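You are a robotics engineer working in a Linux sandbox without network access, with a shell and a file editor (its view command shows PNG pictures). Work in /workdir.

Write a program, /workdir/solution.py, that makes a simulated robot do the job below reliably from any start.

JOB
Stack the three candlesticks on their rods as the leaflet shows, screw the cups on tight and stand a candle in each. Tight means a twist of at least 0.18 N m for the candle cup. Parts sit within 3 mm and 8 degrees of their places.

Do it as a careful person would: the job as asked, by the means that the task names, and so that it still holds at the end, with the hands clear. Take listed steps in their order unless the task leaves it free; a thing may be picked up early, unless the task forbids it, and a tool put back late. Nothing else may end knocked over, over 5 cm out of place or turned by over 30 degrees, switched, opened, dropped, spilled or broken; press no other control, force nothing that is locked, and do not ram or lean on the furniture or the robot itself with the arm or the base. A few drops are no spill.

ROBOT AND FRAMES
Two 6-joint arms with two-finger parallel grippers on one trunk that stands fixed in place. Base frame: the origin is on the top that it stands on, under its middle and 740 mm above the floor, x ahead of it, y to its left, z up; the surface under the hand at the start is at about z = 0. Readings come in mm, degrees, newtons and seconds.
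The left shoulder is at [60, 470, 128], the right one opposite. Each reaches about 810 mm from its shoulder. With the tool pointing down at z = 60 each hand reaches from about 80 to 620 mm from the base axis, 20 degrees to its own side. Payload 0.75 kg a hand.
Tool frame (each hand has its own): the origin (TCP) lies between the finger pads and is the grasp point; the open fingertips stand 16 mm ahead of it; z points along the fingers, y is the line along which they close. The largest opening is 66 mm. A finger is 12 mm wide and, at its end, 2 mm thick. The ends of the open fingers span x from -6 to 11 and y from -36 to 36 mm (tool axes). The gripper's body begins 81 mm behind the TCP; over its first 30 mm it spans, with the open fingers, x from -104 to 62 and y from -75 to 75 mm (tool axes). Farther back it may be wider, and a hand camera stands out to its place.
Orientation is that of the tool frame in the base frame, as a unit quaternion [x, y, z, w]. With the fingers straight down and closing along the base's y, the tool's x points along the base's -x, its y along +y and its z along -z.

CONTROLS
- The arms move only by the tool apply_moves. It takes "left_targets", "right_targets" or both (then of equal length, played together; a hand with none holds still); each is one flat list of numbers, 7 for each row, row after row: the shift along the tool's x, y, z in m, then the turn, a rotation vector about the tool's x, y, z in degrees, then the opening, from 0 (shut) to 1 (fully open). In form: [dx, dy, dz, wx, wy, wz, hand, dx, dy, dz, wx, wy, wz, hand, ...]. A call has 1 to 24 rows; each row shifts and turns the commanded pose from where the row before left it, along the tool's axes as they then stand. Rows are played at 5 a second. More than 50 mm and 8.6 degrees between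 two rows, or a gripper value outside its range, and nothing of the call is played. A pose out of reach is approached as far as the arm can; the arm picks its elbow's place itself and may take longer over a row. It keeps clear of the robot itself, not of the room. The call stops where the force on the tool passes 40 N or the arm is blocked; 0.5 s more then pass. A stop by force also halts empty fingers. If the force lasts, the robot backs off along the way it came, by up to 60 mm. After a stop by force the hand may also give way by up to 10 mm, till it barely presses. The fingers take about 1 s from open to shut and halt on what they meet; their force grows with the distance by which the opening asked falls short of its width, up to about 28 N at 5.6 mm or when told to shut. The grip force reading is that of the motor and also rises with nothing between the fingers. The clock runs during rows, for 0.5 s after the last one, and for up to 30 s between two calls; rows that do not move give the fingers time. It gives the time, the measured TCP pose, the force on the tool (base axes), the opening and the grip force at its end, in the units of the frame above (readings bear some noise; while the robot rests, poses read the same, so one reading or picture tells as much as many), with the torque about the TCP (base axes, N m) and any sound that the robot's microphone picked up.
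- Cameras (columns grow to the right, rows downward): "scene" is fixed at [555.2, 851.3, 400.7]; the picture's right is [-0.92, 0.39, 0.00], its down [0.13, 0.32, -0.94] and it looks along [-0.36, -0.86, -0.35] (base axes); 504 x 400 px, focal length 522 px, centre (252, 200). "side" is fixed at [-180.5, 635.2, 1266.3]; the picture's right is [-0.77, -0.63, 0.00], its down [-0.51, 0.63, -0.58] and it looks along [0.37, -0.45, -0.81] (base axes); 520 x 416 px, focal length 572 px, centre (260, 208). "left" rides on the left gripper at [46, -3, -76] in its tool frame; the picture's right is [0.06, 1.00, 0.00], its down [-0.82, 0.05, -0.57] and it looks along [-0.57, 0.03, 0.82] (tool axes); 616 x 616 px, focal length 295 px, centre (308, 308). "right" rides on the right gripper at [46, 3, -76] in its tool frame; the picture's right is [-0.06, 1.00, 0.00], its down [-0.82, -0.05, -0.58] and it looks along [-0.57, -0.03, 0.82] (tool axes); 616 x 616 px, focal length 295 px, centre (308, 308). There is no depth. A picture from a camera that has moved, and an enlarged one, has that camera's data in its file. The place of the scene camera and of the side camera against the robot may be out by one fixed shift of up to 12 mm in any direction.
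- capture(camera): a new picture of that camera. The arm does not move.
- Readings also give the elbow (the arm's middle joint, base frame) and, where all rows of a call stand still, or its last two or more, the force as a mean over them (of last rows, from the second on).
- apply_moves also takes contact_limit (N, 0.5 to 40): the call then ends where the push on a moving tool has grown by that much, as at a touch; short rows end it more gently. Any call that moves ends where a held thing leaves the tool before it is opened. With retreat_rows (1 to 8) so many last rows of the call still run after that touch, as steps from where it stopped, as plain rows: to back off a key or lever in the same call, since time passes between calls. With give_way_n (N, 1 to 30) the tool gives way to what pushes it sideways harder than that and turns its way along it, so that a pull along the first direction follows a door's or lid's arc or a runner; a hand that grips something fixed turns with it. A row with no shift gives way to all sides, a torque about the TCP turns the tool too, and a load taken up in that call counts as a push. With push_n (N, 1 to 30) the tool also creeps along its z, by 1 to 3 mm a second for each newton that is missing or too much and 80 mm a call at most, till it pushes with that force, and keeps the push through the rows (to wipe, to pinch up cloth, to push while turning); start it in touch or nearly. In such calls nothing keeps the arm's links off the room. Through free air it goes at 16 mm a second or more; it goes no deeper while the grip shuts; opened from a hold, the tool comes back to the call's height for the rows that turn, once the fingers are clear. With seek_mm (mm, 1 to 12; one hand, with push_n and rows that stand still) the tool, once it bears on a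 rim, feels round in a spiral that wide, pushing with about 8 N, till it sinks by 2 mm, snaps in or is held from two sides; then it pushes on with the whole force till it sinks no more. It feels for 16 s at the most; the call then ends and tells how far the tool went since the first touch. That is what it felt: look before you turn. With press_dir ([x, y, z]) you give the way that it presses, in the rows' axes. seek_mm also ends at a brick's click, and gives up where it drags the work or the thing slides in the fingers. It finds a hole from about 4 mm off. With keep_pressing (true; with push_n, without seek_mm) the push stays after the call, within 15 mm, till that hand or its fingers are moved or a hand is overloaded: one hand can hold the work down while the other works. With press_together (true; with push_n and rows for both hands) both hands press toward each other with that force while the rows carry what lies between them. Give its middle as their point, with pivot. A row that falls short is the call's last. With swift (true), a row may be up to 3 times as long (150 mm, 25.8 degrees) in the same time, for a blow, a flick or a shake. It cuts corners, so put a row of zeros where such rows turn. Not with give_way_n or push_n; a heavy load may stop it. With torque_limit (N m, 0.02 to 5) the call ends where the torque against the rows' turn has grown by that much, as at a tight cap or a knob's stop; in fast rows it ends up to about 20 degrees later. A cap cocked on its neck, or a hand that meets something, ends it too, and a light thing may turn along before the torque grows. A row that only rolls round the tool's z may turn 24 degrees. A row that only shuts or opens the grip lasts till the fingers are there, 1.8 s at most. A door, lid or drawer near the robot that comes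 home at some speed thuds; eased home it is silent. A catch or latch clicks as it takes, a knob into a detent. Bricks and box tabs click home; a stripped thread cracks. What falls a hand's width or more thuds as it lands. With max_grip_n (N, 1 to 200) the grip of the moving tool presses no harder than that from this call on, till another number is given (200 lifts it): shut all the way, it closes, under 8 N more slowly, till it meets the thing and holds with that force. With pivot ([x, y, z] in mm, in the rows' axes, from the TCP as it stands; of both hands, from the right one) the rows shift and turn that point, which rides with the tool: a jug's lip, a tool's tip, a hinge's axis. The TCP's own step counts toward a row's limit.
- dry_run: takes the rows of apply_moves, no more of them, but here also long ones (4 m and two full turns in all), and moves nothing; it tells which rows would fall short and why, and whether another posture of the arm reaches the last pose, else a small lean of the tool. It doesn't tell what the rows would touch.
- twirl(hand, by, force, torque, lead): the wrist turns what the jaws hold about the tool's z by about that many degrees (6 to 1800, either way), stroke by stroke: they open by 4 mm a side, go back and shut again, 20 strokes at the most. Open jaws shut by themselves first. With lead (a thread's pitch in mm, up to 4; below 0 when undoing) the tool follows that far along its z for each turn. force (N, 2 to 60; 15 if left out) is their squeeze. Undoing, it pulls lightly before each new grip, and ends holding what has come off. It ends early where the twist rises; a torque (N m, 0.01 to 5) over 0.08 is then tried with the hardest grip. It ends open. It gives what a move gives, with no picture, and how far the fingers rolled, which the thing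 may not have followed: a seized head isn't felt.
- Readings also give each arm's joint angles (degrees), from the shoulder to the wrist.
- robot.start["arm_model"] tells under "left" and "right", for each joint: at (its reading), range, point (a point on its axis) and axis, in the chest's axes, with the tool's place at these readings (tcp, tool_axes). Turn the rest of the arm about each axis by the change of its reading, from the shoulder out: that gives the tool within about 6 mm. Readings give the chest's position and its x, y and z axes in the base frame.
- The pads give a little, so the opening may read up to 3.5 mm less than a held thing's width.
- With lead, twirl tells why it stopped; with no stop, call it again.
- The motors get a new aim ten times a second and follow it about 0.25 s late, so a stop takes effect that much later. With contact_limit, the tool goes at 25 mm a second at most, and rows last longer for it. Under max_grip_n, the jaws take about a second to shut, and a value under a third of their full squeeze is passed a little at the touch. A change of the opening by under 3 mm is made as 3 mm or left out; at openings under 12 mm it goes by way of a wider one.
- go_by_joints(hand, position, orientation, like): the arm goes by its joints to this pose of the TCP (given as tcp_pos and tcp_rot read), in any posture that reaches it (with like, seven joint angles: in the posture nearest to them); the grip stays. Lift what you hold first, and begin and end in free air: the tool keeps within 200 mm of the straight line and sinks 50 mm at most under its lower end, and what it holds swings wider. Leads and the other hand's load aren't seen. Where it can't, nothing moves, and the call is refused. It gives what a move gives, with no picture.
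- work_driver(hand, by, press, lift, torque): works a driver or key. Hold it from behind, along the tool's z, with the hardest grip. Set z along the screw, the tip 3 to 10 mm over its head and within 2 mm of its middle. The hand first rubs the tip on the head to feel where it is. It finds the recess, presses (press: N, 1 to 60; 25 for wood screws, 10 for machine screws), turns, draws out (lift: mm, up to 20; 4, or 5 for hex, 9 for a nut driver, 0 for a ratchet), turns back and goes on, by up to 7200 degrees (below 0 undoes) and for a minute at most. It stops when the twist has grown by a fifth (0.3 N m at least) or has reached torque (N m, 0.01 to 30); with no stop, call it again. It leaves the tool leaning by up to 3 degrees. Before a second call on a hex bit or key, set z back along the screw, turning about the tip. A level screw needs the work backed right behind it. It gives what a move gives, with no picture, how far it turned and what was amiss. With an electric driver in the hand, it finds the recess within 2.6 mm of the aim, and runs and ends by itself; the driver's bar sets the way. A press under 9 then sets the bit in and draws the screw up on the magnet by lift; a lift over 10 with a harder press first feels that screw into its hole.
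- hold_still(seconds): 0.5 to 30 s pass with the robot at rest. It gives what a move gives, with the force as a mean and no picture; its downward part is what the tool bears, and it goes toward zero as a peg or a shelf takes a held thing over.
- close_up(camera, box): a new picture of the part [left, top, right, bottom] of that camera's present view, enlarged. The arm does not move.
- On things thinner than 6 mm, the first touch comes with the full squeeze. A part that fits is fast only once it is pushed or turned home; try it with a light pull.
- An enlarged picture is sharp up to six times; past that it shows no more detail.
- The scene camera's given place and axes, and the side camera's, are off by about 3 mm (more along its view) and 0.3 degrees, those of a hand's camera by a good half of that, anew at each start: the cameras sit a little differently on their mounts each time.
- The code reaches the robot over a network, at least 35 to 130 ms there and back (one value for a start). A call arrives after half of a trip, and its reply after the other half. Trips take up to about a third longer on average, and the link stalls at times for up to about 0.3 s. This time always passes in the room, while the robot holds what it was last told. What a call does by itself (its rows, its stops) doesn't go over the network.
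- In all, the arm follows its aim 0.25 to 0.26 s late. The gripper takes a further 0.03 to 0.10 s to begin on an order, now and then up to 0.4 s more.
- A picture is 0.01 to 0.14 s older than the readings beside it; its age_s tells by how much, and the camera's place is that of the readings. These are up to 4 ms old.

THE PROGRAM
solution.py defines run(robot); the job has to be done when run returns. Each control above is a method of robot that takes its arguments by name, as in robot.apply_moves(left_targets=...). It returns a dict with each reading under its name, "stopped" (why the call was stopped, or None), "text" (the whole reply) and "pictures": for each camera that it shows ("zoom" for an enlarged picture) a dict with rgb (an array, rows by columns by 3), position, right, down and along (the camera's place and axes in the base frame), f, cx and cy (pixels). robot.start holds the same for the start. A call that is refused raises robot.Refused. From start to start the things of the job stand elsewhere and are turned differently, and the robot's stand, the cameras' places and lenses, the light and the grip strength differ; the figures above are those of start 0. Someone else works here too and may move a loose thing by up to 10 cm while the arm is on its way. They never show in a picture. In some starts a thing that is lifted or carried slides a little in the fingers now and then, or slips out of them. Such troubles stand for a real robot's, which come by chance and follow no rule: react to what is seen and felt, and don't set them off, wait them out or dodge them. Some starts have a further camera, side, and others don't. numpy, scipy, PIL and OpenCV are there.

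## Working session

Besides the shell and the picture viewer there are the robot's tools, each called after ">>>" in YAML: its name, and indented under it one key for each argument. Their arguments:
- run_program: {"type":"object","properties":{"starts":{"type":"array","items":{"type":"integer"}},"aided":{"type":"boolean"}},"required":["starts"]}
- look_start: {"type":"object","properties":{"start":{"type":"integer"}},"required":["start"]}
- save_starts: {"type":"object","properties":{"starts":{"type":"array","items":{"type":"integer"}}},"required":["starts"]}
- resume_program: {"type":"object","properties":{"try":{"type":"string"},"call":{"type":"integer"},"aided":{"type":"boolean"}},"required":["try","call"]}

Start 0 reads:
clock: 0.0
left_tcp_pos: [289.8, 5.2, 232.2]
left_tcp_rot: [0.001, 1.0, 0.006, -0.003]
left_force: [0.4, -0.4, 0.3]
left_wrist_torque: [0.01, -0.04, 0.0]
left_finger_gap: 66.0
left_gripper_force: 0.1
left_joint angles: [63.7, 43.6, 0.0, 21.3, 0.1, 116.0, 63.5]
left_elbow: [171.0, 245.8, 303.9]
right_tcp_pos: [272.5, -226.9, 332.6]
right_tcp_rot: [-0.001, 1.0, -0.003, -0.003]
right_force: [0.3, 0.0, -0.4]
right_wrist_torque: [0.04, -0.05, 0.0]
right_finger_gap: 66.0
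right_gripper_force: 0.1
right_joint angles: [48.8, -3.3, 0.0, 73.6, 0.0, 110.2, 48.7]
right_elbow: [87.9, -438.0, 431.1]
chest position: [-0.1, -0.1, 128.1]
chest axes: [[1.0, 0.0004, 0.0], [-0.0004, 1.0, 0.0], [0.0, 0.0, 1.0]]
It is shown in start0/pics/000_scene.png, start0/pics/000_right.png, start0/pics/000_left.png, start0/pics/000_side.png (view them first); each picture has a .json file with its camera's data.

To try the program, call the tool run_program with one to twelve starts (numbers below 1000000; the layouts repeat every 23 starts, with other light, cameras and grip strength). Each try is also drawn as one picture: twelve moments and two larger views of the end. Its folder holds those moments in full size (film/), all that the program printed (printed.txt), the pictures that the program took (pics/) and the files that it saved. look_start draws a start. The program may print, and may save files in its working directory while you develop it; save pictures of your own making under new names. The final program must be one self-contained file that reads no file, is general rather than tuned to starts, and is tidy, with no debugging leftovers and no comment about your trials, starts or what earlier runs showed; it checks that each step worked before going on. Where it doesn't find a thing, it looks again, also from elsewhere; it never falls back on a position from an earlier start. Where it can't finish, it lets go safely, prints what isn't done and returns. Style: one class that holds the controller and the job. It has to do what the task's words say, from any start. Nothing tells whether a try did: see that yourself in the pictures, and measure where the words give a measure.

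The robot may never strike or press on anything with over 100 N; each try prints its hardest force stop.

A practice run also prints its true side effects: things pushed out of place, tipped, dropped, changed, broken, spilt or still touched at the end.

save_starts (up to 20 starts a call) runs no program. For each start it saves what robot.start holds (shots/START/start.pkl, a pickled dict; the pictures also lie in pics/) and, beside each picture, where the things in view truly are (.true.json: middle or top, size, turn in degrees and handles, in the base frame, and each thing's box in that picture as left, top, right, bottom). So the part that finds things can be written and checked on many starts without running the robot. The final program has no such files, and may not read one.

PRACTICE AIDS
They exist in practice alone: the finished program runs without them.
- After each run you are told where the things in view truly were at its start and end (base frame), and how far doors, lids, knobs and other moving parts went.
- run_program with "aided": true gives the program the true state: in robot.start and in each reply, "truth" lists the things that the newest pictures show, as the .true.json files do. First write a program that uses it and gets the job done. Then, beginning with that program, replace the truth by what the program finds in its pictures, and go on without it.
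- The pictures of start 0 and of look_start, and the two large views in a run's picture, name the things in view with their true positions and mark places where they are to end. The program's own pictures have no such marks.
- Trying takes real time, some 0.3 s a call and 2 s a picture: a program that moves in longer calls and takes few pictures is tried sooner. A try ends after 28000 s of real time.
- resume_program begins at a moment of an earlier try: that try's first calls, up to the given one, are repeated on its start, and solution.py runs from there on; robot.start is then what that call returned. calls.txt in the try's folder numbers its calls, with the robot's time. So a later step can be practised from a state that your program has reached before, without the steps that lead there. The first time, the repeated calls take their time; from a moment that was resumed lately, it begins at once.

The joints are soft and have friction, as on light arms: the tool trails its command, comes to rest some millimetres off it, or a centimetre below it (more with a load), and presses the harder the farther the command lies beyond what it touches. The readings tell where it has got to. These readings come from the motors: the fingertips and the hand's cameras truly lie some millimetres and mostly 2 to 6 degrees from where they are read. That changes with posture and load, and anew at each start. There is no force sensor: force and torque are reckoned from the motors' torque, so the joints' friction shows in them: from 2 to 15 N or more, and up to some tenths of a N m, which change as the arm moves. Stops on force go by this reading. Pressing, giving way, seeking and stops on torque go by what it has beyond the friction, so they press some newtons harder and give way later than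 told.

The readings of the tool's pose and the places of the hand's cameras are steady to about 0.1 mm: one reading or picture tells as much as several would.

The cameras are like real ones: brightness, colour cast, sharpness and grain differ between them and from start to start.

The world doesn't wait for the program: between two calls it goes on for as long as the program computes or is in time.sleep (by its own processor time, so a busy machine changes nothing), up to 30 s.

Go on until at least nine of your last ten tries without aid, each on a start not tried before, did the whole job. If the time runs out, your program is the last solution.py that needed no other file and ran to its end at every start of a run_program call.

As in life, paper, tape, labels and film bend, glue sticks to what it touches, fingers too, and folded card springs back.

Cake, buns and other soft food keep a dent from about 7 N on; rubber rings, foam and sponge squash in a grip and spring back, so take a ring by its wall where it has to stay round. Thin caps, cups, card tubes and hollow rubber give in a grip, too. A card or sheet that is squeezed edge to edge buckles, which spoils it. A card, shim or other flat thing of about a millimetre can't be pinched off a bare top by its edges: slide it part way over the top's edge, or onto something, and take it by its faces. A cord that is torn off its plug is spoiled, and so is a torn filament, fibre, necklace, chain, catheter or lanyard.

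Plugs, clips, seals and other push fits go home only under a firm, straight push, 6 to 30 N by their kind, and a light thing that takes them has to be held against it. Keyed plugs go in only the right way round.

```bash
cd /workdir; ls -laR . | head -50; cat start0/pics/*.json; nproc; free -g; python3 -V
```

```text
.:
total 16
drwxr-xr-x  4 agent agent 4096 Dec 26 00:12 .
drwxr-xr-x 22 root  root  4096 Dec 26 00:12 ..
drwxr-xr-x  2 agent agent 4096 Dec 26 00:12 pics
drwxr-xr-x  3 agent agent 4096 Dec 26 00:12 start0

./pics:
total 8
drwxr-xr-x 2 agent agent 4096 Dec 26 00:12 .
drwxr-xr-x 4 agent agent 4096 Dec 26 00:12 ..

./start0:
total 12
drwxr-xr-x 3 agent agent 4096 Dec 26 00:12 .
drwxr-xr-x 4 agent agent 4096 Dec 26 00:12 ..
drwxr-xr-x 2 agent agent 4096 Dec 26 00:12 pics

./start0/pics:
total 1528
drwxr-xr-x 2 agent agent   4096 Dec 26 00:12 .
drwxr-xr-x 3 agent agent   4096 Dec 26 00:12 ..
-rw-r--r-- 1 agent agent    193 Jan  1  1970 000_left.json
-rw-r--r-- 1 agent agent 408711 Jan  1  1970 000_left.png
-rw-r--r-- 1 agent agent    197 Jan  1  1970 000_right.json
-rw-r--r-- 1 agent agent 448261 Jan  1  1970 000_right.png
-rw-r--r-- 1 agent agent    195 Jan  1  1970 000_scene.json
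-rw-r--r-- 1 agent agent 323804 Jan  1  1970 000_scene.png
-rw-r--r-- 1 agent agent    198 Jan  1  1970 000_side.json
-rw-r--r-- 1 agent agent 348915 Jan  1  1970 000_side.png
{"position": [243.0, 1.8, 308.6], "right": [-0.0574, 0.9983, 0.0135], "down": [0.8218, 0.0395, 0.5684], "along": [0.5669, 0.0437, -0.8227], "f": 295.4, "cx": 308.0, "cy": 308.0, "age_s": 0.097}{"position": [226.7, -223.7, 409.2], "right": [0.0588, 0.9983, -0.006], "down": [0.8202, -0.0449, 0.5703], "along": [0.5691, -0.0384, -0.8214], "f": 295.4, "cx": 308.0, "cy": 308.0, "age_s": 0.087}{"position": [555.2, 851.3, 400.7], "right": [-0.9226, 0.3858, 0.0], "down": [0.1347, 0.3221, -0.9371], "along": [-0.3616, -0.8645, -0.3491], "f": 522.5, "cx": 252.0, "cy": 200.0, "age_s": 0.093}{"position": [-180.5, 635.2, 1266.3], "right": [-0.7736, -0.6336, 0.0], "down": [-0.5142, 0.6278, -0.5844], "along": [0.3703, -0.4521, -0.8115], "f": 571.5, "cx": 260.0, "cy": 208.0, "age_s": 0.097}2
               total        used        free      shared  buff/cache   available
Mem:               3           0           3           0           0           3
Swap:              0           0           0
Python 3.13.15
```

View /workdir/start0/pics/000_scene.png

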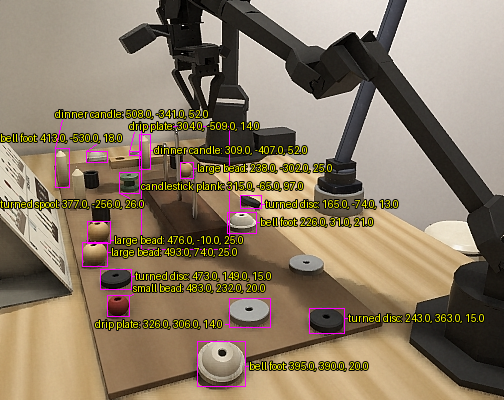

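View /workdir/start0/pics/000_right.png

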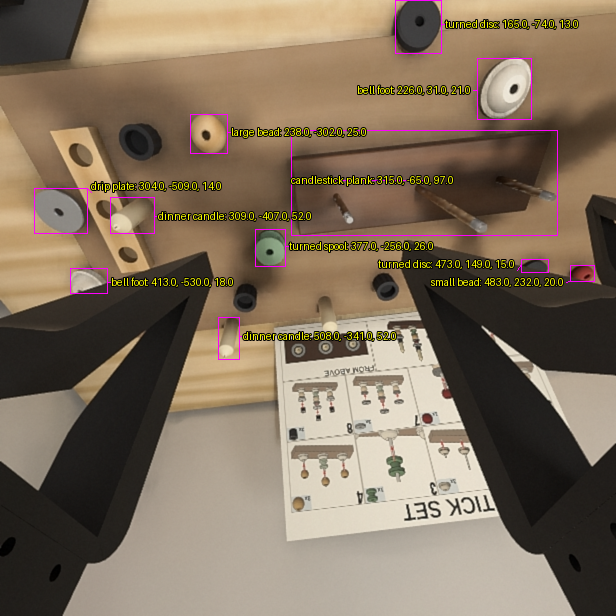

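View /workdir/start0/pics/000_left.png

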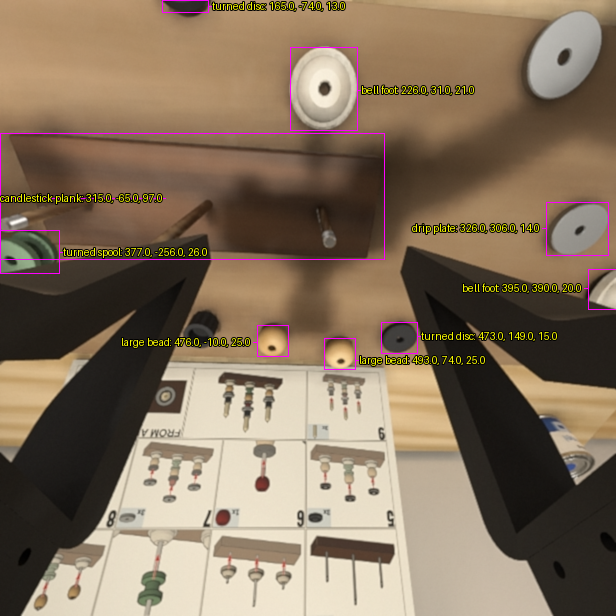

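View /workdir/start0/pics/000_side.png

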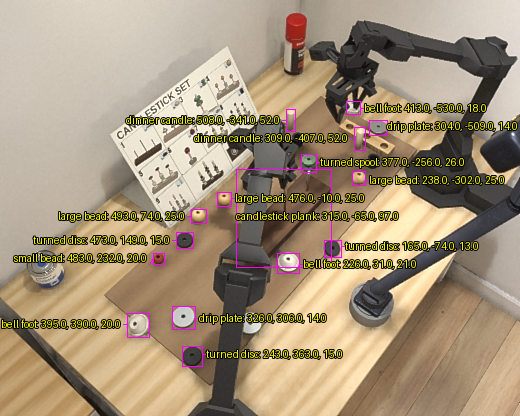

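>>> save_starts:
  starts: [0,1,2,3,4,5,6,7,8,9,10,11]

```text
shots/0: start.pkl, pics/000_scene.true.json, pics/000_right.true.json, pics/000_left.true.json, pics/000_side.true.json
shots/1: start.pkl, pics/000_scene.true.json, pics/000_right.true.json, pics/000_left.true.json, pics/000_side.true.json
shots/2: start.pkl, pics/000_scene.true.json, pics/000_right.true.json, pics/000_left.true.json, pics/000_side.true.json
shots/3: start.pkl, pics/000_scene.true.json, pics/000_right.true.json, pics/000_left.true.json, pics/000_side.true.json
shots/4: start.pkl, pics/000_scene.true.json, pics/000_right.true.json, pics/000_left.true.json, pics/000_side.true.json
shots/5: start.pkl, pics/000_scene.true.json, pics/000_right.true.json, pics/000_left.true.json, pics/000_side.true.json
shots/6: start.pkl, pics/000_scene.true.json, pics/000_right.true.json, pics/000_left.true.json, pics/000_side.true.json
shots/7: start.pkl, pics/000_scene.true.json, pics/000_right.true.json, pics/000_left.true.json, pics/000_side.true.json
shots/8: start.pkl, pics/000_scene.true.json, pics/000_right.true.json, pics/000_left.true.json, pics/000_side.true.json
shots/9: start.pkl, pics/000_scene.true.json, pics/000_right.true.json, pics/000_left.true.json, pics/000_side.true.json
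shots/10: start.pkl, pics/000_scene.true.json, pics/000_right.true.json, pics/000_left.true.json, pics/000_side.true.json
shots/11: start.pkl, pics/000_scene.true.json, pics/000_right.true.json, pics/000_left.true.json, pics/000_side.true.json
```

>>> look_start:
  start: 1

```text
clock: 0.0
left_tcp_pos: [344.6, 84.0, 231.6]
left_tcp_rot: [0.0, 1.0, 0.006, -0.004]
left_force: [-0.5, -0.1, 0.3]
left_wrist_torque: [0.01, 0.02, -0.03]
left_finger_gap: 66.0
left_gripper_force: 0.0
left_joint angles: [53.6, 27.0, 0.0, 50.9, 0.0, 103.0, 53.5]
left_elbow: [172.0, 317.9, 368.0]
right_tcp_pos: [309.6, -171.6, 233.9]
right_tcp_rot: [-0.001, 1.0, -0.003, -0.004]
right_force: [-0.2, 0.5, -0.3]
right_wrist_torque: [-0.04, 0.0, 0.02]
right_finger_gap: 66.0
right_gripper_force: 0.1
right_joint angles: [50.0, 6.1, 0.0, 81.3, 0.1, 93.2, 49.9]
right_elbow: [119.2, -400.1, 420.2]
chest position: [0.0, 0.1, 127.9]
chest axes: [[1.0, 0.0004, 0.0], [-0.0004, 1.0, 0.0], [0.0, 0.0, 1.0]]
pictures: runs/002_start1/pics/000_scene.png, runs/002_start1/pics/000_right.png, runs/002_start1/pics/000_left.png, runs/002_start1/pics/000_side.png
```

```bash
cd /workdir; ls shots/*/pics | head -30; cat shots/0/pics/000_scene.true.json; echo; cat shots/0/pics/000_right.true.json; echo; python3 -c "
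import pickle
s=pickle.load(open('shots/0/start.pkl','rb'))
for k,v in s.items():
    if k=='pictures':
        for c,p in v.items(): print(c,{a:(b if a!='rgb' else b.shape) for a,b in p.items()})
    else: print(k,repr(v))
"
```

```text
shots/0/pics:
000_left.json
000_left.png
000_left.true.json
000_right.json
000_right.png
000_right.true.json
000_scene.json
000_scene.png
000_scene.true.json
000_side.json
000_side.png
000_side.true.json

shots/1/pics:
000_left.json
000_left.png
000_left.true.json
000_right.json
000_right.png
000_right.true.json
000_scene.json
000_scene.png
000_scene.true.json
000_side.json
000_side.png
000_side.true.json

shots/10/pics:
000_left.json
{"time_s": 0.0, "things": [{"name": "candlestick plank", "centre": [315.0, -65.0, 97.0], "size": [300.0, 90.0, 176.0], "yaw": -90.0, "tilt": 0, "foot_top_z": [9.0, 185.0], "box": [141, 126, 229, 249]}, {"name": "bell foot", "centre": [413.0, -530.0, 18.0], "size": [54.0, 51.0, 24.0], "yaw": -44.0, "tilt": 13, "foot_top_z": [-3.0, 38.0], "box": [86, 151, 107, 162]}, {"name": "large bead", "centre": [238.0, -302.0, 25.0], "size": [38.0, 36.0, 32.0], "yaw": 130.0, "tilt": 0, "foot_top_z": [9.0, 41.0], "box": [180, 162, 193, 178]}, {"name": "turned disc", "centre": [165.0, -74.0, 13.0], "size": [44.0, 42.0, 12.0], "yaw": 90.0, "tilt": 24, "foot_top_z": [-1.0, 27.0], "box": [240, 195, 261, 208]}, {"name": "drip plate", "centre": [304.0, -509.0, 14.0], "size": [54.0, 51.0, 10.0], "yaw": 77.0, "tilt": 0, "foot_top_z": [9.0, 19.0], "box": [129, 151, 140, 155]}, {"name": "dinner candle", "centre": [309.0, -407.0, 52.0], "size": [22.0, 22.0, 86.0], "yaw": 34.0, "tilt": 0, "foot_top_z": [9.0, 95.0], "box": [139, 134, 150, 169]}, {"name": "bell foot", "centre": [395.0, 390.0, 20.0], "size": [54.0, 51.0, 24.0], "yaw":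 -93.0, "tilt": 19, "foot_top_z": [-1.0, 40.0], "box": [197, 341, 245, 386]}, {"name": "turned spool", "centre": [377.0, -256.0, 26.0], "size": [40.0, 38.0, 34.0], "yaw": -154.0, "tilt": 0, "foot_top_z": [9.0, 43.0], "box": [119, 172, 139, 193]}, {"name": "large bead", "centre": [476.0, -10.0, 25.0], "size": [38.0, 36.0, 32.0], "yaw": 37.0, "tilt": 0, "foot_top_z": [9.0, 41.0], "box": [87, 221, 110, 243]}, {"name": "turned disc", "centre": [473.0, 149.0, 15.0], "size": [44.0, 42.0, 12.0], "yaw": -55.0, "tilt": 0, "foot_top_z": [9.0, 21.0], "box": [100, 269, 131, 289]}, {"name": "small bead", "centre": [483.0, 232.0, 20.0], "size": [28.0, 27.0, 21.0], "yaw": 134.0, "tilt": 0, "foot_top_z": [9.0, 30.0], "box": [107, 295, 129, 316]}, {"name": "drip plate", "centre": [326.0, 306.0, 14.0], "size": [54.0, 51.0, 10.0], "yaw": 39.0, "tilt": 0, "foot_top_z": [9.0, 19.0], "box": [229, 298, 270, 327]}, {"name": "dinner candle", "centre": [508.0, -341.0, 52.0], "size": [22.0, 22.0, 86.0], "yaw": -71.0, "tilt": 0, "foot_top_z": [9.0, 95.0], "box": [55, 148, 69, 187]}, {"name": "bell foot", "centre": [226.0, 31.0, 21.0], "size": [54.0, 51.0, 24.0], "yaw": -3.0, "tilt": 0, "foot_top_z": [9.0, 33.0], "box": [227, 212, 256, 233]}, {"name": "large bead", "centre": [493.0, 74.0, 25.0], "size": [38.0, 36.0, 32.0], "yaw": -100.0, "tilt": 0, "foot_top_z": [9.0, 41.0], "box": [82, 242, 107, 266]}, {"name": "turned disc", "centre": [243.0, 363.0, 15.0], "size": [44.0, 42.0, 12.0], "yaw": 11.0, "tilt": 0, "foot_top_z": [9.0, 21.0], "box": [309, 308, 344, 333]}]}
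{"time_s": 0.0, "things": [{"name": "candlestick plank", "centre": [315.0, -65.0, 97.0], "size": [300.0, 90.0, 176.0], "yaw": -90.0, "tilt": 0, "foot_top_z": [9.0, 185.0], "box": [291, 130, 557, 235]}, {"name": "bell foot", "centre": [413.0, -530.0, 18.0], "size": [54.0, 51.0, 24.0], "yaw": -44.0, "tilt": 13, "foot_top_z": [-3.0, 38.0], "box": [70, 268, 107, 293]}, {"name": "large bead", "centre": [238.0, -302.0, 25.0], "size": [38.0, 36.0, 32.0], "yaw": 130.0, "tilt": 0, "foot_top_z": [9.0, 41.0], "box": [190, 114, 227, 153]}, {"name": "turned disc", "centre": [165.0, -74.0, 13.0], "size": [44.0, 42.0, 12.0], "yaw": 90.0, "tilt": 24, "foot_top_z": [-1.0, 27.0], "box": [395, 0, 441, 53]}, {"name": "drip plate", "centre": [304.0, -509.0, 14.0], "size": [54.0, 51.0, 10.0], "yaw": 77.0, "tilt": 0, "foot_top_z": [9.0, 19.0], "box": [34, 188, 87, 233]}, {"name": "dinner candle", "centre": [309.0, -407.0, 52.0], "size": [22.0, 22.0, 86.0], "yaw": 34.0, "tilt": 0, "foot_top_z": [9.0, 95.0], "box": [110, 197, 154, 233]}, {"name": "bell foot", "centre": [395.0, 390.0, 20.0], "size": [54.0, 51.0, 24.0], "yaw": -93.0, "tilt": 19, "foot_top_z": [-1.0, 40.0]}, {"name": "turned spool", "centre": [377.0, -256.0, 26.0], "size": [40.0, 38.0, 34.0], "yaw": -154.0, "tilt": 0, "foot_top_z": [9.0, 43.0], "box": [255, 229, 285, 266]}, {"name": "large bead", "centre": [476.0, -10.0, 25.0], "size": [38.0, 36.0, 32.0], "yaw": 37.0, "tilt": 0, "foot_top_z": [9.0, 41.0]}, {"name": "turned disc", "centre": [473.0, 149.0, 15.0], "size": [44.0, 42.0, 12.0], "yaw": -55.0, "tilt": 0, "foot_top_z": [9.0, 21.0], "box": [521, 259, 548, 272]}, {"name": "small bead", "centre": [483.0, 232.0, 20.0], "size": [28.0, 27.0, 21.0], "yaw": 134.0, "tilt": 0, "foot_top_z": [9.0, 30.0], "box": [570, 265, 594, 281]},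 {"name": "drip plate", "centre": [326.0, 306.0, 14.0], "size": [54.0, 51.0, 10.0], "yaw": 39.0, "tilt": 0, "foot_top_z": [9.0, 19.0]}, {"name": "dinner candle", "centre": [508.0, -341.0, 52.0], "size": [22.0, 22.0, 86.0], "yaw": -71.0, "tilt": 0, "foot_top_z": [9.0, 95.0], "box": [218, 317, 239, 359]}, {"name": "bell foot", "centre": [226.0, 31.0, 21.0], "size": [54.0, 51.0, 24.0], "yaw": -3.0, "tilt": 0, "foot_top_z": [9.0, 33.0], "box": [477, 58, 531, 119]}, {"name": "large bead", "centre": [493.0, 74.0, 25.0], "size": [38.0, 36.0, 32.0], "yaw": -100.0, "tilt": 0, "foot_top_z": [9.0, 41.0]}, {"name": "turned disc", "centre": [243.0, 363.0, 15.0], "size": [44.0, 42.0, 12.0], "yaw": 11.0, "tilt": 0, "foot_top_z": [9.0, 21.0]}]}
stopped None
text 'clock: 0.0\nleft_tcp_pos: [289.8, 5.2, 232.2]\nleft_tcp_rot: [0.001, 1.0, 0.006, -0.003]\nleft_force: [0.4, -0.4, 0.3]\nleft_wrist_torque: [0.01, -0.04, 0.0]\nleft_finger_gap: 66.0\nleft_gripper_force: 0.1\nleft_joint angles: [63.7, 43.6, 0.0, 21.3, 0.1, 116.0, 63.5]\nleft_elbow: [171.0, 245.8, 303.9]\nright_tcp_pos: [272.5, -226.9, 332.6]\nright_tcp_rot: [-0.001, 1.0, -0.003, -0.003]\nright_force: [0.3, 0.0, -0.4]\nright_wrist_torque: [0.04, -0.05, 0.0]\nright_finger_gap: 66.0\nright_gripper_force: 0.1\nright_joint angles: [48.8, -3.3, 0.0, 73.6, 0.0, 110.2, 48.7]\nright_elbow: [87.9, -438.0, 431.1]\nchest position: [-0.1, -0.1, 128.1]\nchest axes: [[1.0, 0.0004, 0.0], [-0.0004, 1.0, 0.0], [0.0, 0.0, 1.0]]'
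clock 0.0
left_tcp_pos [289.8, 5.2, 232.2]
left_tcp_rot [0.001, 1.0, 0.006, -0.003]
left_force [0.4, -0.4, 0.3]
left_wrist_torque [0.01, -0.04, 0.0]
left_finger_gap 66.0
left_gripper_force 0.1
left_joint angles [63.7, 43.6, 0.0, 21.3, 0.1, 116.0, 63.5]
left_elbow [171.0, 245.8, 303.9]
right_tcp_pos [272.5, -226.9, 332.6]
right_tcp_rot [-0.001, 1.0, -0.003, -0.003]
right_force [0.3, 0.0, -0.4]
right_wrist_torque [0.04, -0.05, 0.0]
right_finger_gap 66.0
right_gripper_force 0.1
right_joint angles [48.8, -3.3, 0.0, 73.6, 0.0, 110.2, 48.7]
right_elbow [87.9, -438.0, 431.1]
chest position [-0.1, -0.1, 128.1]
chest axes [[1.0, 0.0004, 0.0], [-0.0004, 1.0, 0.0], [0.0, 0.0, 1.0]]
scene {'position': array([555.2, 851.3, 400.7]), 'right': array([-0.9226,  0.3858,  0.    ]), 'down': array([ 0.1347,  0.3221, -0.9371]), 'along': array([-0.3616, -0.8645, -0.3491]), 'f': 522.5, 'cx': 252.0, 'cy': 200.0, 'age_s': 0.093, 'rgb': (400, 504, 3)}
right {'position': array([ 226.7, -223.7,  409.2]), 'right': array([ 0.0588,  0.9983, -0.006 ]), 'down': array([ 0.8202, -0.0449,  0.5703]), 'along': array([ 0.5691, -0.0384, -0.8214]), 'f': 295.4, 'cx': 308.0, 'cy': 308.0, 'age_s': 0.087, 'rgb': (616, 616, 3)}
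left {'position': array([243. ,   1.8, 308.6]), 'right': array([-0.0574,  0.9983,  0.0135]), 'down': array([0.8218, 0.0395, 0.5684]), 'along': array([ 0.5669,  0.0437, -0.8227]), 'f': 295.4, 'cx': 308.0, 'cy': 308.0, 'age_s': 0.097, 'rgb': (616, 616, 3)}
side {'position': array([-180.5,  635.2, 1266.3]), 'right': array([-0.7736, -0.6336,  0.    ]), 'down': array([-0.5142,  0.6278, -0.5844]), 'along': array([ 0.3703, -0.4521, -0.8115]), 'f': 571.5, 'cx': 260.0, 'cy': 208.0, 'age_s': 0.097, 'rgb': (416, 520, 3)}
arm_model {'left': {'at': [63.66, 43.57, 0.0, 21.27, 0.13, 115.99, 63.53], 'range': [[-175.0, 175.0], [-104.0, 70.0], [0.0, 0.0], [2.0, 178.0], [-175.0, 175.0], [-105.0, 126.0], [-175.0, 175.0]], 'point': [[60.0, 470.0, -48.0], [60.0, 470.0, 0.0], [60.0, 470.0, 0.0], [170.9, 246.1, 176.4], [251.2, 83.8, 261.4], [291.4, 2.7, 304.0], [290.5, 4.0, 199.2]], 'axis': [[0.0, 0.0, -1.0], [0.8961, 0.4438, 0.0], [0.0, 0.0, 0.0], [0.8961, 0.4438, 0.0], [-0.4016, 0.8111, -0.4253], [0.8966, 0.4429, -0.0021], [0.0083, -0.0119, 0.9999]], 'slides': [False, False, False, False, False, False, False], 'tcp': [289.8, 5.1, 104.2], 'tool_axes': [[-1.0, 0.0023, 0.0075], [0.0024, 0.9999, 0.0119], [-0.0075, 0.0119, -0.9999]]}, 'right': {'at': [48.84, -3.35, 0.0, 73.62, 0.01, 110.23, 48.74], 'range': [[-175.0, 175.0], [-104.0, 70.0], [0.0, 0.0], [2.0, 178.0], [-175.0, 175.0], [-105.0, 126.0], [-175.0, 175.0]], 'point': [[60.0, -470.0, -48.0], [60.0, -470.0, 0.0], [60.0, -470.0, 0.0], [87.6, -438.4, 303.0], [211.5, -296.7, 370.5], [273.4, -225.8, 404.3], [272.8, -226.5, 299.6]], 'axis': [[0.0, 0.0, 1.0], [-0.7529, 0.6581, 0.0], [0.0, 0.0, 0.0], [-0.7529, 0.6581, 0.0], [0.6195, 0.7087, 0.3376], [-0.7529, 0.6581, 0.0001], [-0.0058, -0.0065, -1.0]], 'slides': [False, False, False, False, False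, False, False], 'tcp': [272.3, -227.1, 204.6], 'tool_axes': [[-1.0, -0.001, 0.005], [-0.001, 1.0, -0.0065], [-0.005, -0.0065, -1.0]]}}
```

View /workdir/runs/002_start1/pics/000_side.png

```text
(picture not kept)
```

View /workdir/runs/002_start1/pics/000_right.png

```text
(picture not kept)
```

```bash
cd /workdir; mkdir -p tools tmp; cat > tools/truth.py <<'E'
import json,glob,sys,os
for s in sys.argv[1:]:
    things={}
    for f in glob.glob(f'shots/{s}/pics/*.true.json'):
        for t in json.load(open(f))['things']:
            things[(t['name'],tuple(t['centre']))]=t
    print('start',s,len(things), [os.path.basename(f) for f in glob.glob(f'shots/{s}/pics/*.png')])
    for k in sorted(things):
        t=things[k]; print('  ',t['name'],t['centre'],t['size'],t['yaw'],t['tilt'],t['foot_top_z'],{a:b for a,b in t.items() if a not in('name','centre','size','yaw','tilt','foot_top_z','box')})
E
python3 tools/truth.py 0 1 2 3 4 5
```

```text
start 0 16 ['000_scene.png', '000_left.png', '000_right.png', '000_side.png']
   bell foot [226.0, 31.0, 21.0] [54.0, 51.0, 24.0] -3.0 0 [9.0, 33.0] {}
   bell foot [395.0, 390.0, 20.0] [54.0, 51.0, 24.0] -93.0 19 [-1.0, 40.0] {}
   bell foot [413.0, -530.0, 18.0] [54.0, 51.0, 24.0] -44.0 13 [-3.0, 38.0] {}
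   candlestick plank [315.0, -65.0, 97.0] [300.0, 90.0, 176.0] -90.0 0 [9.0, 185.0] {}
   dinner candle [309.0, -407.0, 52.0] [22.0, 22.0, 86.0] 34.0 0 [9.0, 95.0] {}
   dinner candle [508.0, -341.0, 52.0] [22.0, 22.0, 86.0] -71.0 0 [9.0, 95.0] {}
   drip plate [304.0, -509.0, 14.0] [54.0, 51.0, 10.0] 77.0 0 [9.0, 19.0] {}
   drip plate [326.0, 306.0, 14.0] [54.0, 51.0, 10.0] 39.0 0 [9.0, 19.0] {}
   large bead [238.0, -302.0, 25.0] [38.0, 36.0, 32.0] 130.0 0 [9.0, 41.0] {}
   large bead [476.0, -10.0, 25.0] [38.0, 36.0, 32.0] 37.0 0 [9.0, 41.0] {}
   large bead [493.0, 74.0, 25.0] [38.0, 36.0, 32.0] -100.0 0 [9.0, 41.0] {}
   small bead [483.0, 232.0, 20.0] [28.0, 27.0, 21.0] 134.0 0 [9.0, 30.0] {}
   turned disc [165.0, -74.0, 13.0] [44.0, 42.0, 12.0] 90.0 24 [-1.0, 27.0] {}
   turned disc [243.0, 363.0, 15.0] [44.0, 42.0, 12.0] 11.0 0 [9.0, 21.0] {}
   turned disc [473.0, 149.0, 15.0] [44.0, 42.0, 12.0] -55.0 0 [9.0, 21.0] {}
   turned spool [377.0, -256.0, 26.0] [40.0, 38.0, 34.0] -154.0 0 [9.0, 43.0] {}
start 1 16 ['000_scene.png', '000_left.png', '000_right.png', '000_side.png']
   bell foot [205.0, -154.0, 21.0] [54.0, 51.0, 24.0] 174.0 0 [9.0, 33.0] {}
   bell foot [219.0, -310.0, 21.0] [54.0, 51.0, 24.0] 29.0 0 [9.0, 33.0] {}
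   bell foot [268.0, 309.0, 21.0] [54.0, 51.0, 24.0] 177.0 0 [9.0, 33.0] {}
   candlestick plank [315.0, -65.0, 97.0] [300.0, 90.0, 176.0] -90.0 0 [9.0, 185.0] {}
   dinner candle [270.0, -476.0, 52.0] [22.0, 22.0, 86.0] 88.0 0 [9.0, 95.0] {}
   dinner candle [471.0, -374.0, 52.0] [22.0, 22.0, 86.0] -78.0 0 [9.0, 95.0] {}
   drip plate [417.0, 340.0, 14.0] [54.0, 51.0, 10.0] -144.0 0 [9.0, 19.0] {}
   drip plate [484.0, -91.0, 14.0] [54.0, 51.0, 10.0] -37.0 0 [9.0, 19.0] {}
   large bead [153.0, -24.0, 18.0] [38.0, 36.0, 32.0] -33.0 10 [-3.0, 38.0] {}
   large bead [254.0, -403.0, 25.0] [38.0, 36.0, 32.0] -133.0 0 [9.0, 41.0] {}
   large bead [301.0, 402.0, 17.0] [38.0, 36.0, 32.0] -161.0 9 [-2.0, 37.0] {}
   small bead [212.0, 400.0, 13.0] [28.0, 27.0, 21.0] 171.0 73 [-8.0, 35.0] {}
   turned disc [163.0, 191.0, 13.0] [44.0, 42.0, 12.0] 102.0 21 [-2.0, 27.0] {}
   turned disc [349.0, -521.0, 13.0] [44.0, 42.0, 12.0] -179.0 23 [-1.0, 27.0] {}
   turned disc [465.0, 154.0, 15.0] [44.0, 42.0, 12.0] -180.0 0 [9.0, 21.0] {}
   turned spool [447.0, -461.0, 26.0] [40.0, 38.0, 34.0] -55.0 0 [9.0, 43.0] {}
start 2 16 ['000_scene.png', '000_left.png', '000_right.png', '000_side.png']
   bell foot [218.0, 188.0, 21.0] [54.0, 51.0, 24.0] 83.0 0 [9.0, 33.0] {}
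   bell foot [413.0, 3.0, 21.0] [54.0, 51.0, 24.0] 49.0 0 [9.0, 33.0] {}
   bell foot [449.0, -95.0, 21.0] [54.0, 51.0, 24.0] -156.0 0 [9.0, 33.0] {}
   candlestick plank [315.0, -65.0, 97.0] [300.0, 90.0, 176.0] -90.0 0 [9.0, 185.0] {}
   dinner candle [205.0, -498.0, 52.0] [22.0, 22.0, 86.0] 176.0 0 [9.0, 95.0] {}
   dinner candle [294.0, -299.0, 52.0] [22.0, 22.0, 86.0] -33.0 0 [9.0, 95.0] {}
   drip plate [225.0, 61.0, 14.0] [54.0, 51.0, 10.0] -95.0 0 [9.0, 19.0] {}
   drip plate [385.0, -308.0, 14.0] [54.0, 51.0, 10.0] 87.0 0 [9.0, 19.0] {}
   large bead [154.0, 299.0, 17.0] [38.0, 36.0, 32.0] 156.0 9 [-3.0, 37.0] {}
   large bead [180.0, -62.0, 25.0] [38.0, 36.0, 32.0] -15.0 0 [9.0, 41.0] {}
   large bead [263.0, -580.0, 16.0] [38.0, 36.0, 32.0] 1.0 180 [0.0, 32.0] {}
   small bead [451.0, 304.0, 20.0] [28.0, 27.0, 21.0] 37.0 0 [9.0, 30.0] {}
   turned disc [195.0, -397.0, 15.0] [44.0, 42.0, 12.0] -126.0 0 [9.0, 21.0] {}
   turned disc [197.0, 379.0, 15.0] [44.0, 42.0, 12.0] 20.0 0 [9.0, 21.0] {}
   turned disc [372.0, 379.0, 15.0] [44.0, 42.0, 12.0] -165.0 0 [9.0, 21.0] {}
   turned spool [156.0, -205.0, 22.0] [40.0, 38.0, 34.0] -110.0 18 [-2.0, 46.0] {}
start 3 16 ['000_scene.png', '000_left.png', '000_right.png', '000_side.png']
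   bell foot [172.0, 87.0, 21.0] [54.0, 51.0, 24.0] 71.0 0 [9.0, 33.0] {}
   bell foot [256.0, 37.0, 21.0] [54.0, 51.0, 24.0] -19.0 0 [9.0, 33.0] {}
   bell foot [269.0, -501.0, 21.0] [54.0, 51.0, 24.0] 79.0 0 [9.0, 33.0] {}
   candlestick plank [348.0, -96.0, 97.0] [300.0, 90.0, 176.0] 179.0 0 [9.0, 185.0] {}
   dinner candle [346.0, -527.0, 43.0] [22.0, 22.0, 86.0] 147.0 0 [0.0, 86.0] {}
   dinner candle [468.0, -411.0, 52.0] [22.0, 22.0, 86.0] 77.0 0 [9.0, 95.0] {}
   drip plate [442.0, -257.0, 14.0] [54.0, 51.0, 10.0] -24.0 0 [9.0, 19.0] {}
   drip plate [473.0, 301.0, 14.0] [54.0, 51.0, 10.0] -150.0 0 [9.0, 19.0] {}
   large bead [308.0, 309.0, 25.0] [38.0, 36.0, 32.0] -2.0 0 [9.0, 41.0] {}
   large bead [315.0, -185.0, 25.0] [38.0, 36.0, 32.0] -76.0 0 [9.0, 41.0] {}
   large bead [503.0, 199.0, 25.0] [38.0, 36.0, 32.0] 67.0 0 [9.0, 41.0] {}
   small bead [267.0, 115.0, 20.0] [28.0, 27.0, 21.0] -127.0 0 [9.0, 30.0] {}
   turned disc [163.0, -297.0, 13.0] [44.0, 42.0, 12.0] -57.0 22 [-4.0, 29.0] {}
   turned disc [217.0, 339.0, 15.0] [44.0, 42.0, 12.0] 47.0 0 [9.0, 21.0] {}
   turned disc [423.0, 389.0, 14.0] [44.0, 42.0, 12.0] -19.0 24 [-3.0, 30.0] {}
   turned spool [271.0, -261.0, 26.0] [40.0, 38.0, 34.0] -118.0 0 [9.0, 43.0] {}
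start 4 16 ['000_scene.png', '000_left.png', '000_right.png', '000_side.png']
   bell foot [297.0, 162.0, 21.0] [54.0, 51.0, 24.0] -96.0 0 [9.0, 33.0] {}
   bell foot [378.0, -524.0, 19.0] [54.0, 51.0, 24.0] 63.0 17 [-3.0, 41.0] {}
   bell foot [524.0, 202.0, 20.0] [54.0, 51.0, 24.0] 74.0 20 [-2.0, 43.0] {}
   candlestick plank [229.0, -79.0, 96.0] [300.0, 90.0, 176.0] 161.0 1 [6.0, 185.0] {}
   dinner candle [173.0, -227.0, 52.0] [22.0, 22.0, 86.0] -79.0 0 [9.0, 95.0] {}
   dinner candle [287.0, -361.0, 52.0] [22.0, 22.0, 86.0] 60.0 0 [9.0, 95.0] {}
   drip plate [244.0, -221.0, 14.0] [54.0, 51.0, 10.0] -110.0 0 [9.0, 19.0] {}
   drip plate [468.0, 78.0, 14.0] [54.0, 51.0, 10.0] 89.0 0 [9.0, 19.0] {}
   large bead [342.0, 48.0, 25.0] [38.0, 36.0, 32.0] 165.0 0 [9.0, 41.0] {}
   large bead [379.0, 164.0, 25.0] [38.0, 36.0, 32.0] -94.0 0 [9.0, 41.0] {}
   large bead [465.0, -252.0, 25.0] [38.0, 36.0, 32.0] 4.0 0 [9.0, 41.0] {}
   small bead [415.0, 378.0, 20.0] [28.0, 27.0, 21.0] -176.0 0 [9.0, 30.0] {}
   turned disc [156.0, 316.0, 11.0] [44.0, 42.0, 12.0] 119.0 16 [-3.0, 25.0] {}
   turned disc [251.0, 378.0, 15.0] [44.0, 42.0, 12.0] -114.0 0 [9.0, 21.0] {}
   turned disc [414.0, -385.0, 15.0] [44.0, 42.0, 12.0] -144.0 0 [9.0, 21.0] {}
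   turned spool [460.0, -126.0, 26.0] [40.0, 38.0, 34.0] -13.0 0 [9.0, 43.0] {}
start 5 16 ['000_scene.png', '000_left.png', '000_right.png', '000_side.png']
   bell foot [173.0, 250.0, 21.0] [54.0, 51.0, 24.0] 116.0 0 [9.0, 33.0] {}
   bell foot [194.0, 56.0, 21.0] [54.0, 51.0, 24.0] -137.0 0 [9.0, 33.0] {}
   bell foot [280.0, -475.0, 19.0] [54.0, 51.0, 24.0] 38.0 16 [-3.0, 40.0] {}
   candlestick plank [315.0, -15.0, 97.0] [300.0, 90.0, 176.0] -90.0 0 [9.0, 185.0] {}
   dinner candle [238.0, -248.0, 52.0] [22.0, 22.0, 86.0] 15.0 0 [9.0, 95.0] {}
   dinner candle [301.0, -222.0, 52.0] [22.0, 22.0, 86.0] -131.0 0 [9.0, 95.0] {}
   drip plate [443.0, 42.0, 14.0] [54.0, 51.0, 10.0] 35.0 0 [9.0, 19.0] {}
   drip plate [468.0, -240.0, 14.0] [54.0, 51.0, 10.0] 12.0 0 [9.0, 19.0] {}
   large bead [438.0, 492.0, 16.0] [38.0, 36.0, 32.0] -3.0 180 [0.0, 32.0] {}
   large bead [457.0, 368.0, 25.0] [38.0, 36.0, 32.0] 46.0 0 [9.0, 41.0] {}
   large bead [480.0, -94.0, 25.0] [38.0, 36.0, 32.0] 141.0 0 [9.0, 41.0] {}
   small bead [228.0, 316.0, 20.0] [28.0, 27.0, 21.0] 116.0 0 [9.0, 30.0] {}
   turned disc [178.0, 411.0, 15.0] [44.0, 42.0, 12.0] -176.0 0 [9.0, 21.0] {}
   turned disc [218.0, -151.0, 15.0] [44.0, 42.0, 12.0] -7.0 0 [9.0, 21.0] {}
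   turned disc [259.0, 389.0, 15.0] [44.0, 42.0, 12.0] 103.0 0 [9.0, 21.0] {}
   turned spool [378.0, -476.0, 23.0] [40.0, 38.0, 34.0] -150.0 23 [-3.0, 49.0] {}
```

```bash
cd /workdir; cat > tools/montage.py <<'E'
import sys
from PIL import Image, ImageDraw
out=sys.argv[1]; cols=int(sys.argv[2]); w=int(sys.argv[3]); files=sys.argv[4:]
ims=[Image.open(f).convert('RGB') for f in files]
ims=[i.resize((w,int(i.height*w/i.width)),Image.LANCZOS) for i in ims]
h=max(i.height for i in ims)
rows=(len(ims)+cols-1)//cols
M=Image.new('RGB',(cols*w,rows*h))
for k,(i,f) in enumerate(zip(ims,files)):
    ImageDraw.Draw(i).text((3,3),f[-34:],fill=(255,0,255))
    M.paste(i,((k%cols)*w,(k//cols)*h))
M.save(out)
E
python3 tools/montage.py tmp/m.png 3 520 shots/{0,1,2,3,4,5,6,7,8}/pics/000_side.png; python3 tools/montage.py tmp/m2.png 3 504 shots/{0,1,2,3,4,5,6,7,8}/pics/000_scene.png
```

```text
(no output)
```

View /workdir/tmp/m.png

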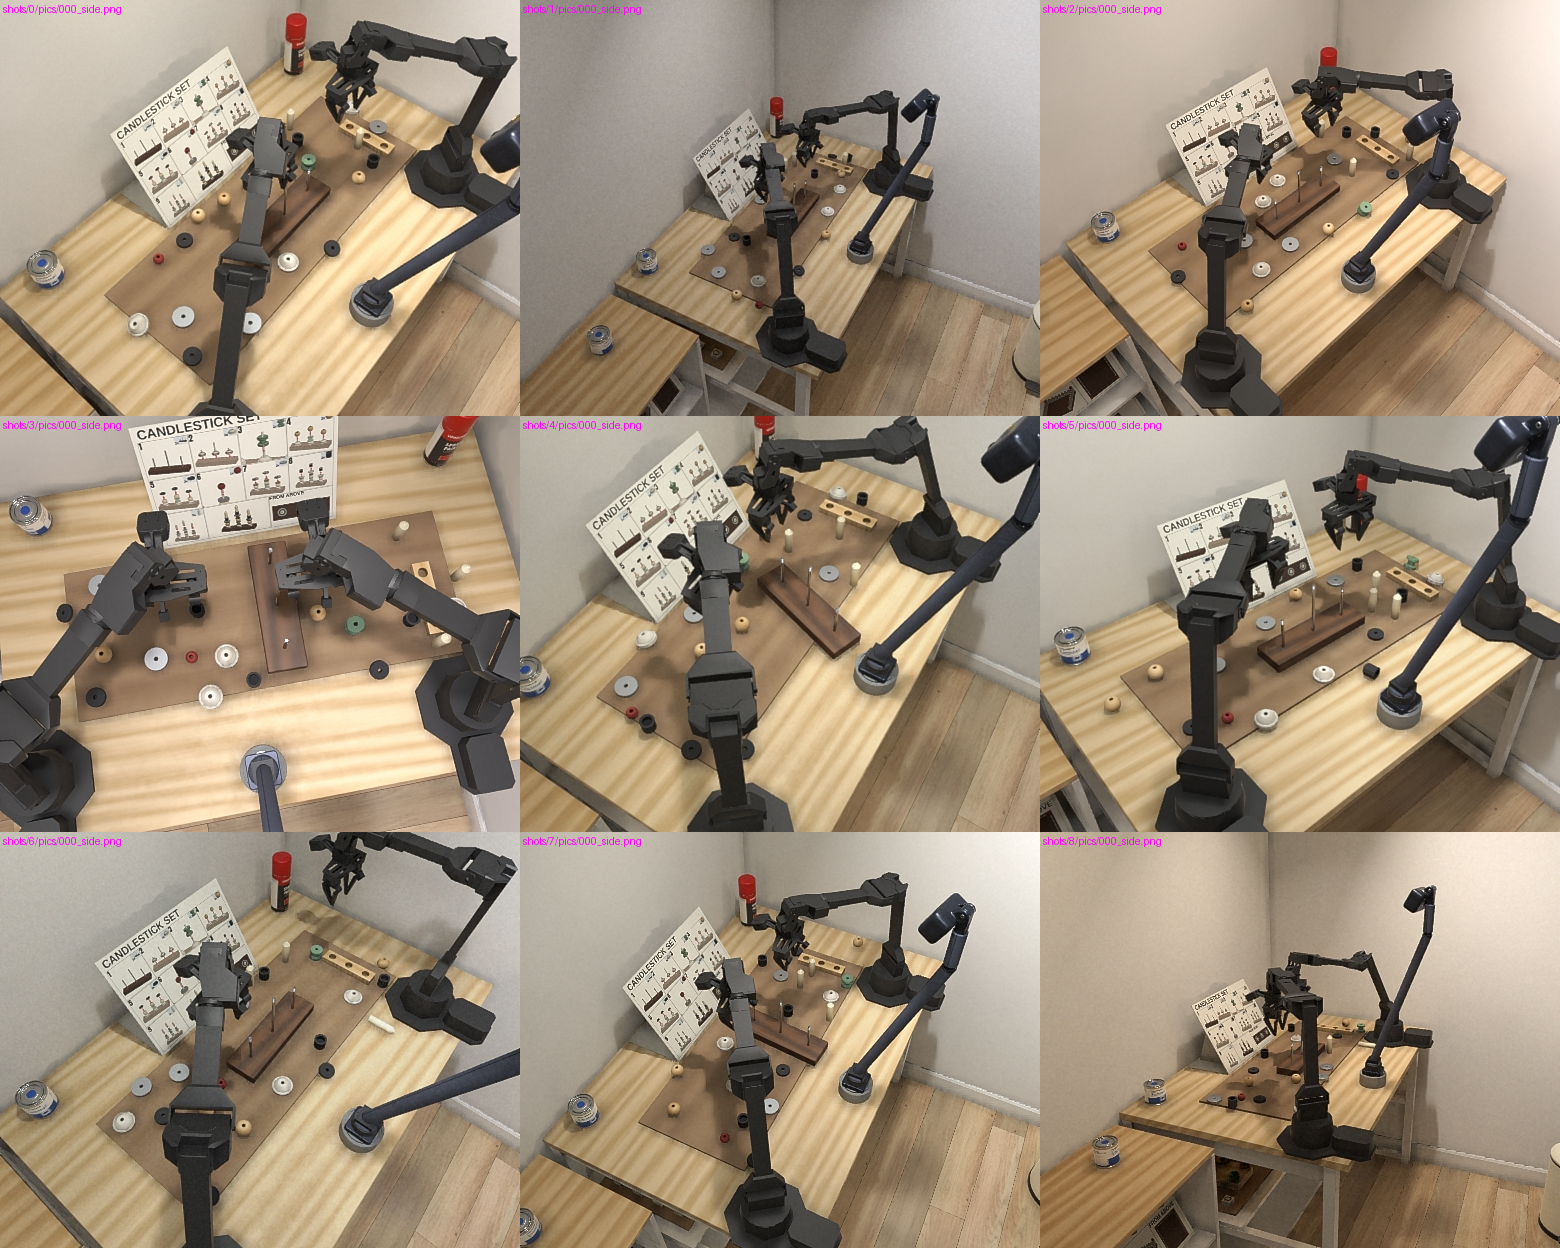

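View /workdir/tmp/m2.png

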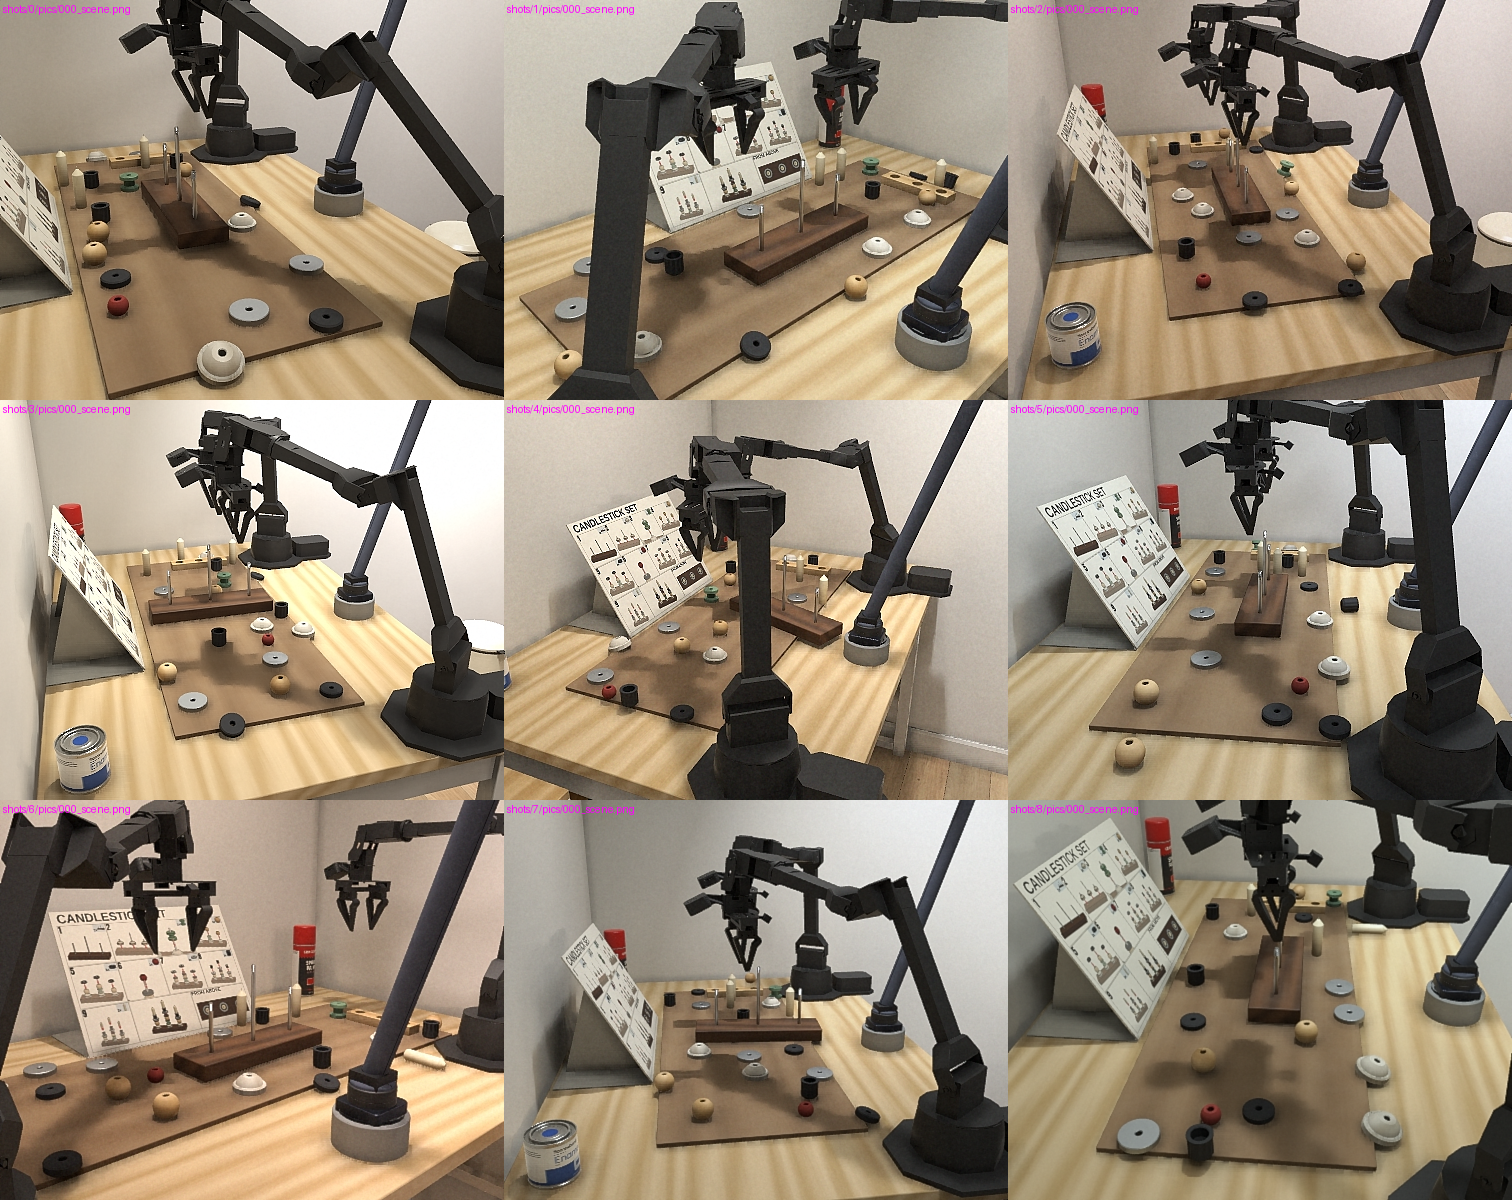

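>>> save_starts:
  starts: [12,13,14,15,16,17,18,19,20,21,22]

```text
shots/12: start.pkl, pics/000_scene.true.json, pics/000_right.true.json, pics/000_left.true.json, pics/000_side.true.json
shots/13: start.pkl, pics/000_scene.true.json, pics/000_right.true.json, pics/000_left.true.json, pics/000_side.true.json
shots/14: start.pkl, pics/000_scene.true.json, pics/000_right.true.json, pics/000_left.true.json, pics/000_side.true.json
shots/15: start.pkl, pics/000_scene.true.json, pics/000_right.true.json, pics/000_left.true.json, pics/000_side.true.json
shots/16: start.pkl, pics/000_scene.true.json, pics/000_right.true.json, pics/000_left.true.json, pics/000_side.true.json
shots/17: start.pkl, pics/000_scene.true.json, pics/000_right.true.json, pics/000_left.true.json, pics/000_side.true.json
shots/18: start.pkl, pics/000_scene.true.json, pics/000_right.true.json, pics/000_left.true.json, pics/000_side.true.json
shots/19: start.pkl, pics/000_scene.true.json, pics/000_right.true.json, pics/000_left.true.json, pics/000_side.true.json
shots/20: start.pkl, pics/000_scene.true.json, pics/000_right.true.json, pics/000_left.true.json, pics/000_side.true.json
shots/21: start.pkl, pics/000_scene.true.json, pics/000_right.true.json, pics/000_left.true.json, pics/000_side.true.json
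shots/22: start.pkl, pics/000_scene.true.json, pics/000_right.true.json, pics/000_left.true.json, pics/000_side.true.json
```

```bash
cd /workdir; cat > solution.py <<'E'
import numpy as np
def run(robot):
    print(robot.start.keys())
    print(robot.start.get('truth'))
    r=robot.close_up(camera='right',box=[130,320,580,616])
    print(r['text'])
    print(r.keys(), r['pictures'].keys(), {k:(v if k!='rgb' else v.shape) for k,v in r['pictures']['zoom'].items()})
    r=robot.close_up(camera='right',box=[160,330,360,480])
    r=robot.close_up(camera='right',box=[300,330,500,480])
    r=robot.close_up(camera='right',box=[150,460,350,610])
    r=robot.close_up(camera='right',box=[330,460,560,610])
    r=robot.close_up(camera='right',box=[100,170,180,250])
    r=robot.close_up(camera='right',box=[420,140,580,260])
    r=robot.close_up(camera='left',box=[0,308,616,616])
    r=robot.capture(camera='left')
    print(r['text'])
    r=robot.apply_moves(left_targets=[0,0,-0.02,0,0,0,1]*3)
    print(r['text'])
    print(r.keys(), r['pictures'].keys())
    print(r.get('truth'))
    r=robot.dry_run(left_targets=[0,0,-0.2,0,0,0,1]*3)
    print(r)
E
```

```text
(no output)
```

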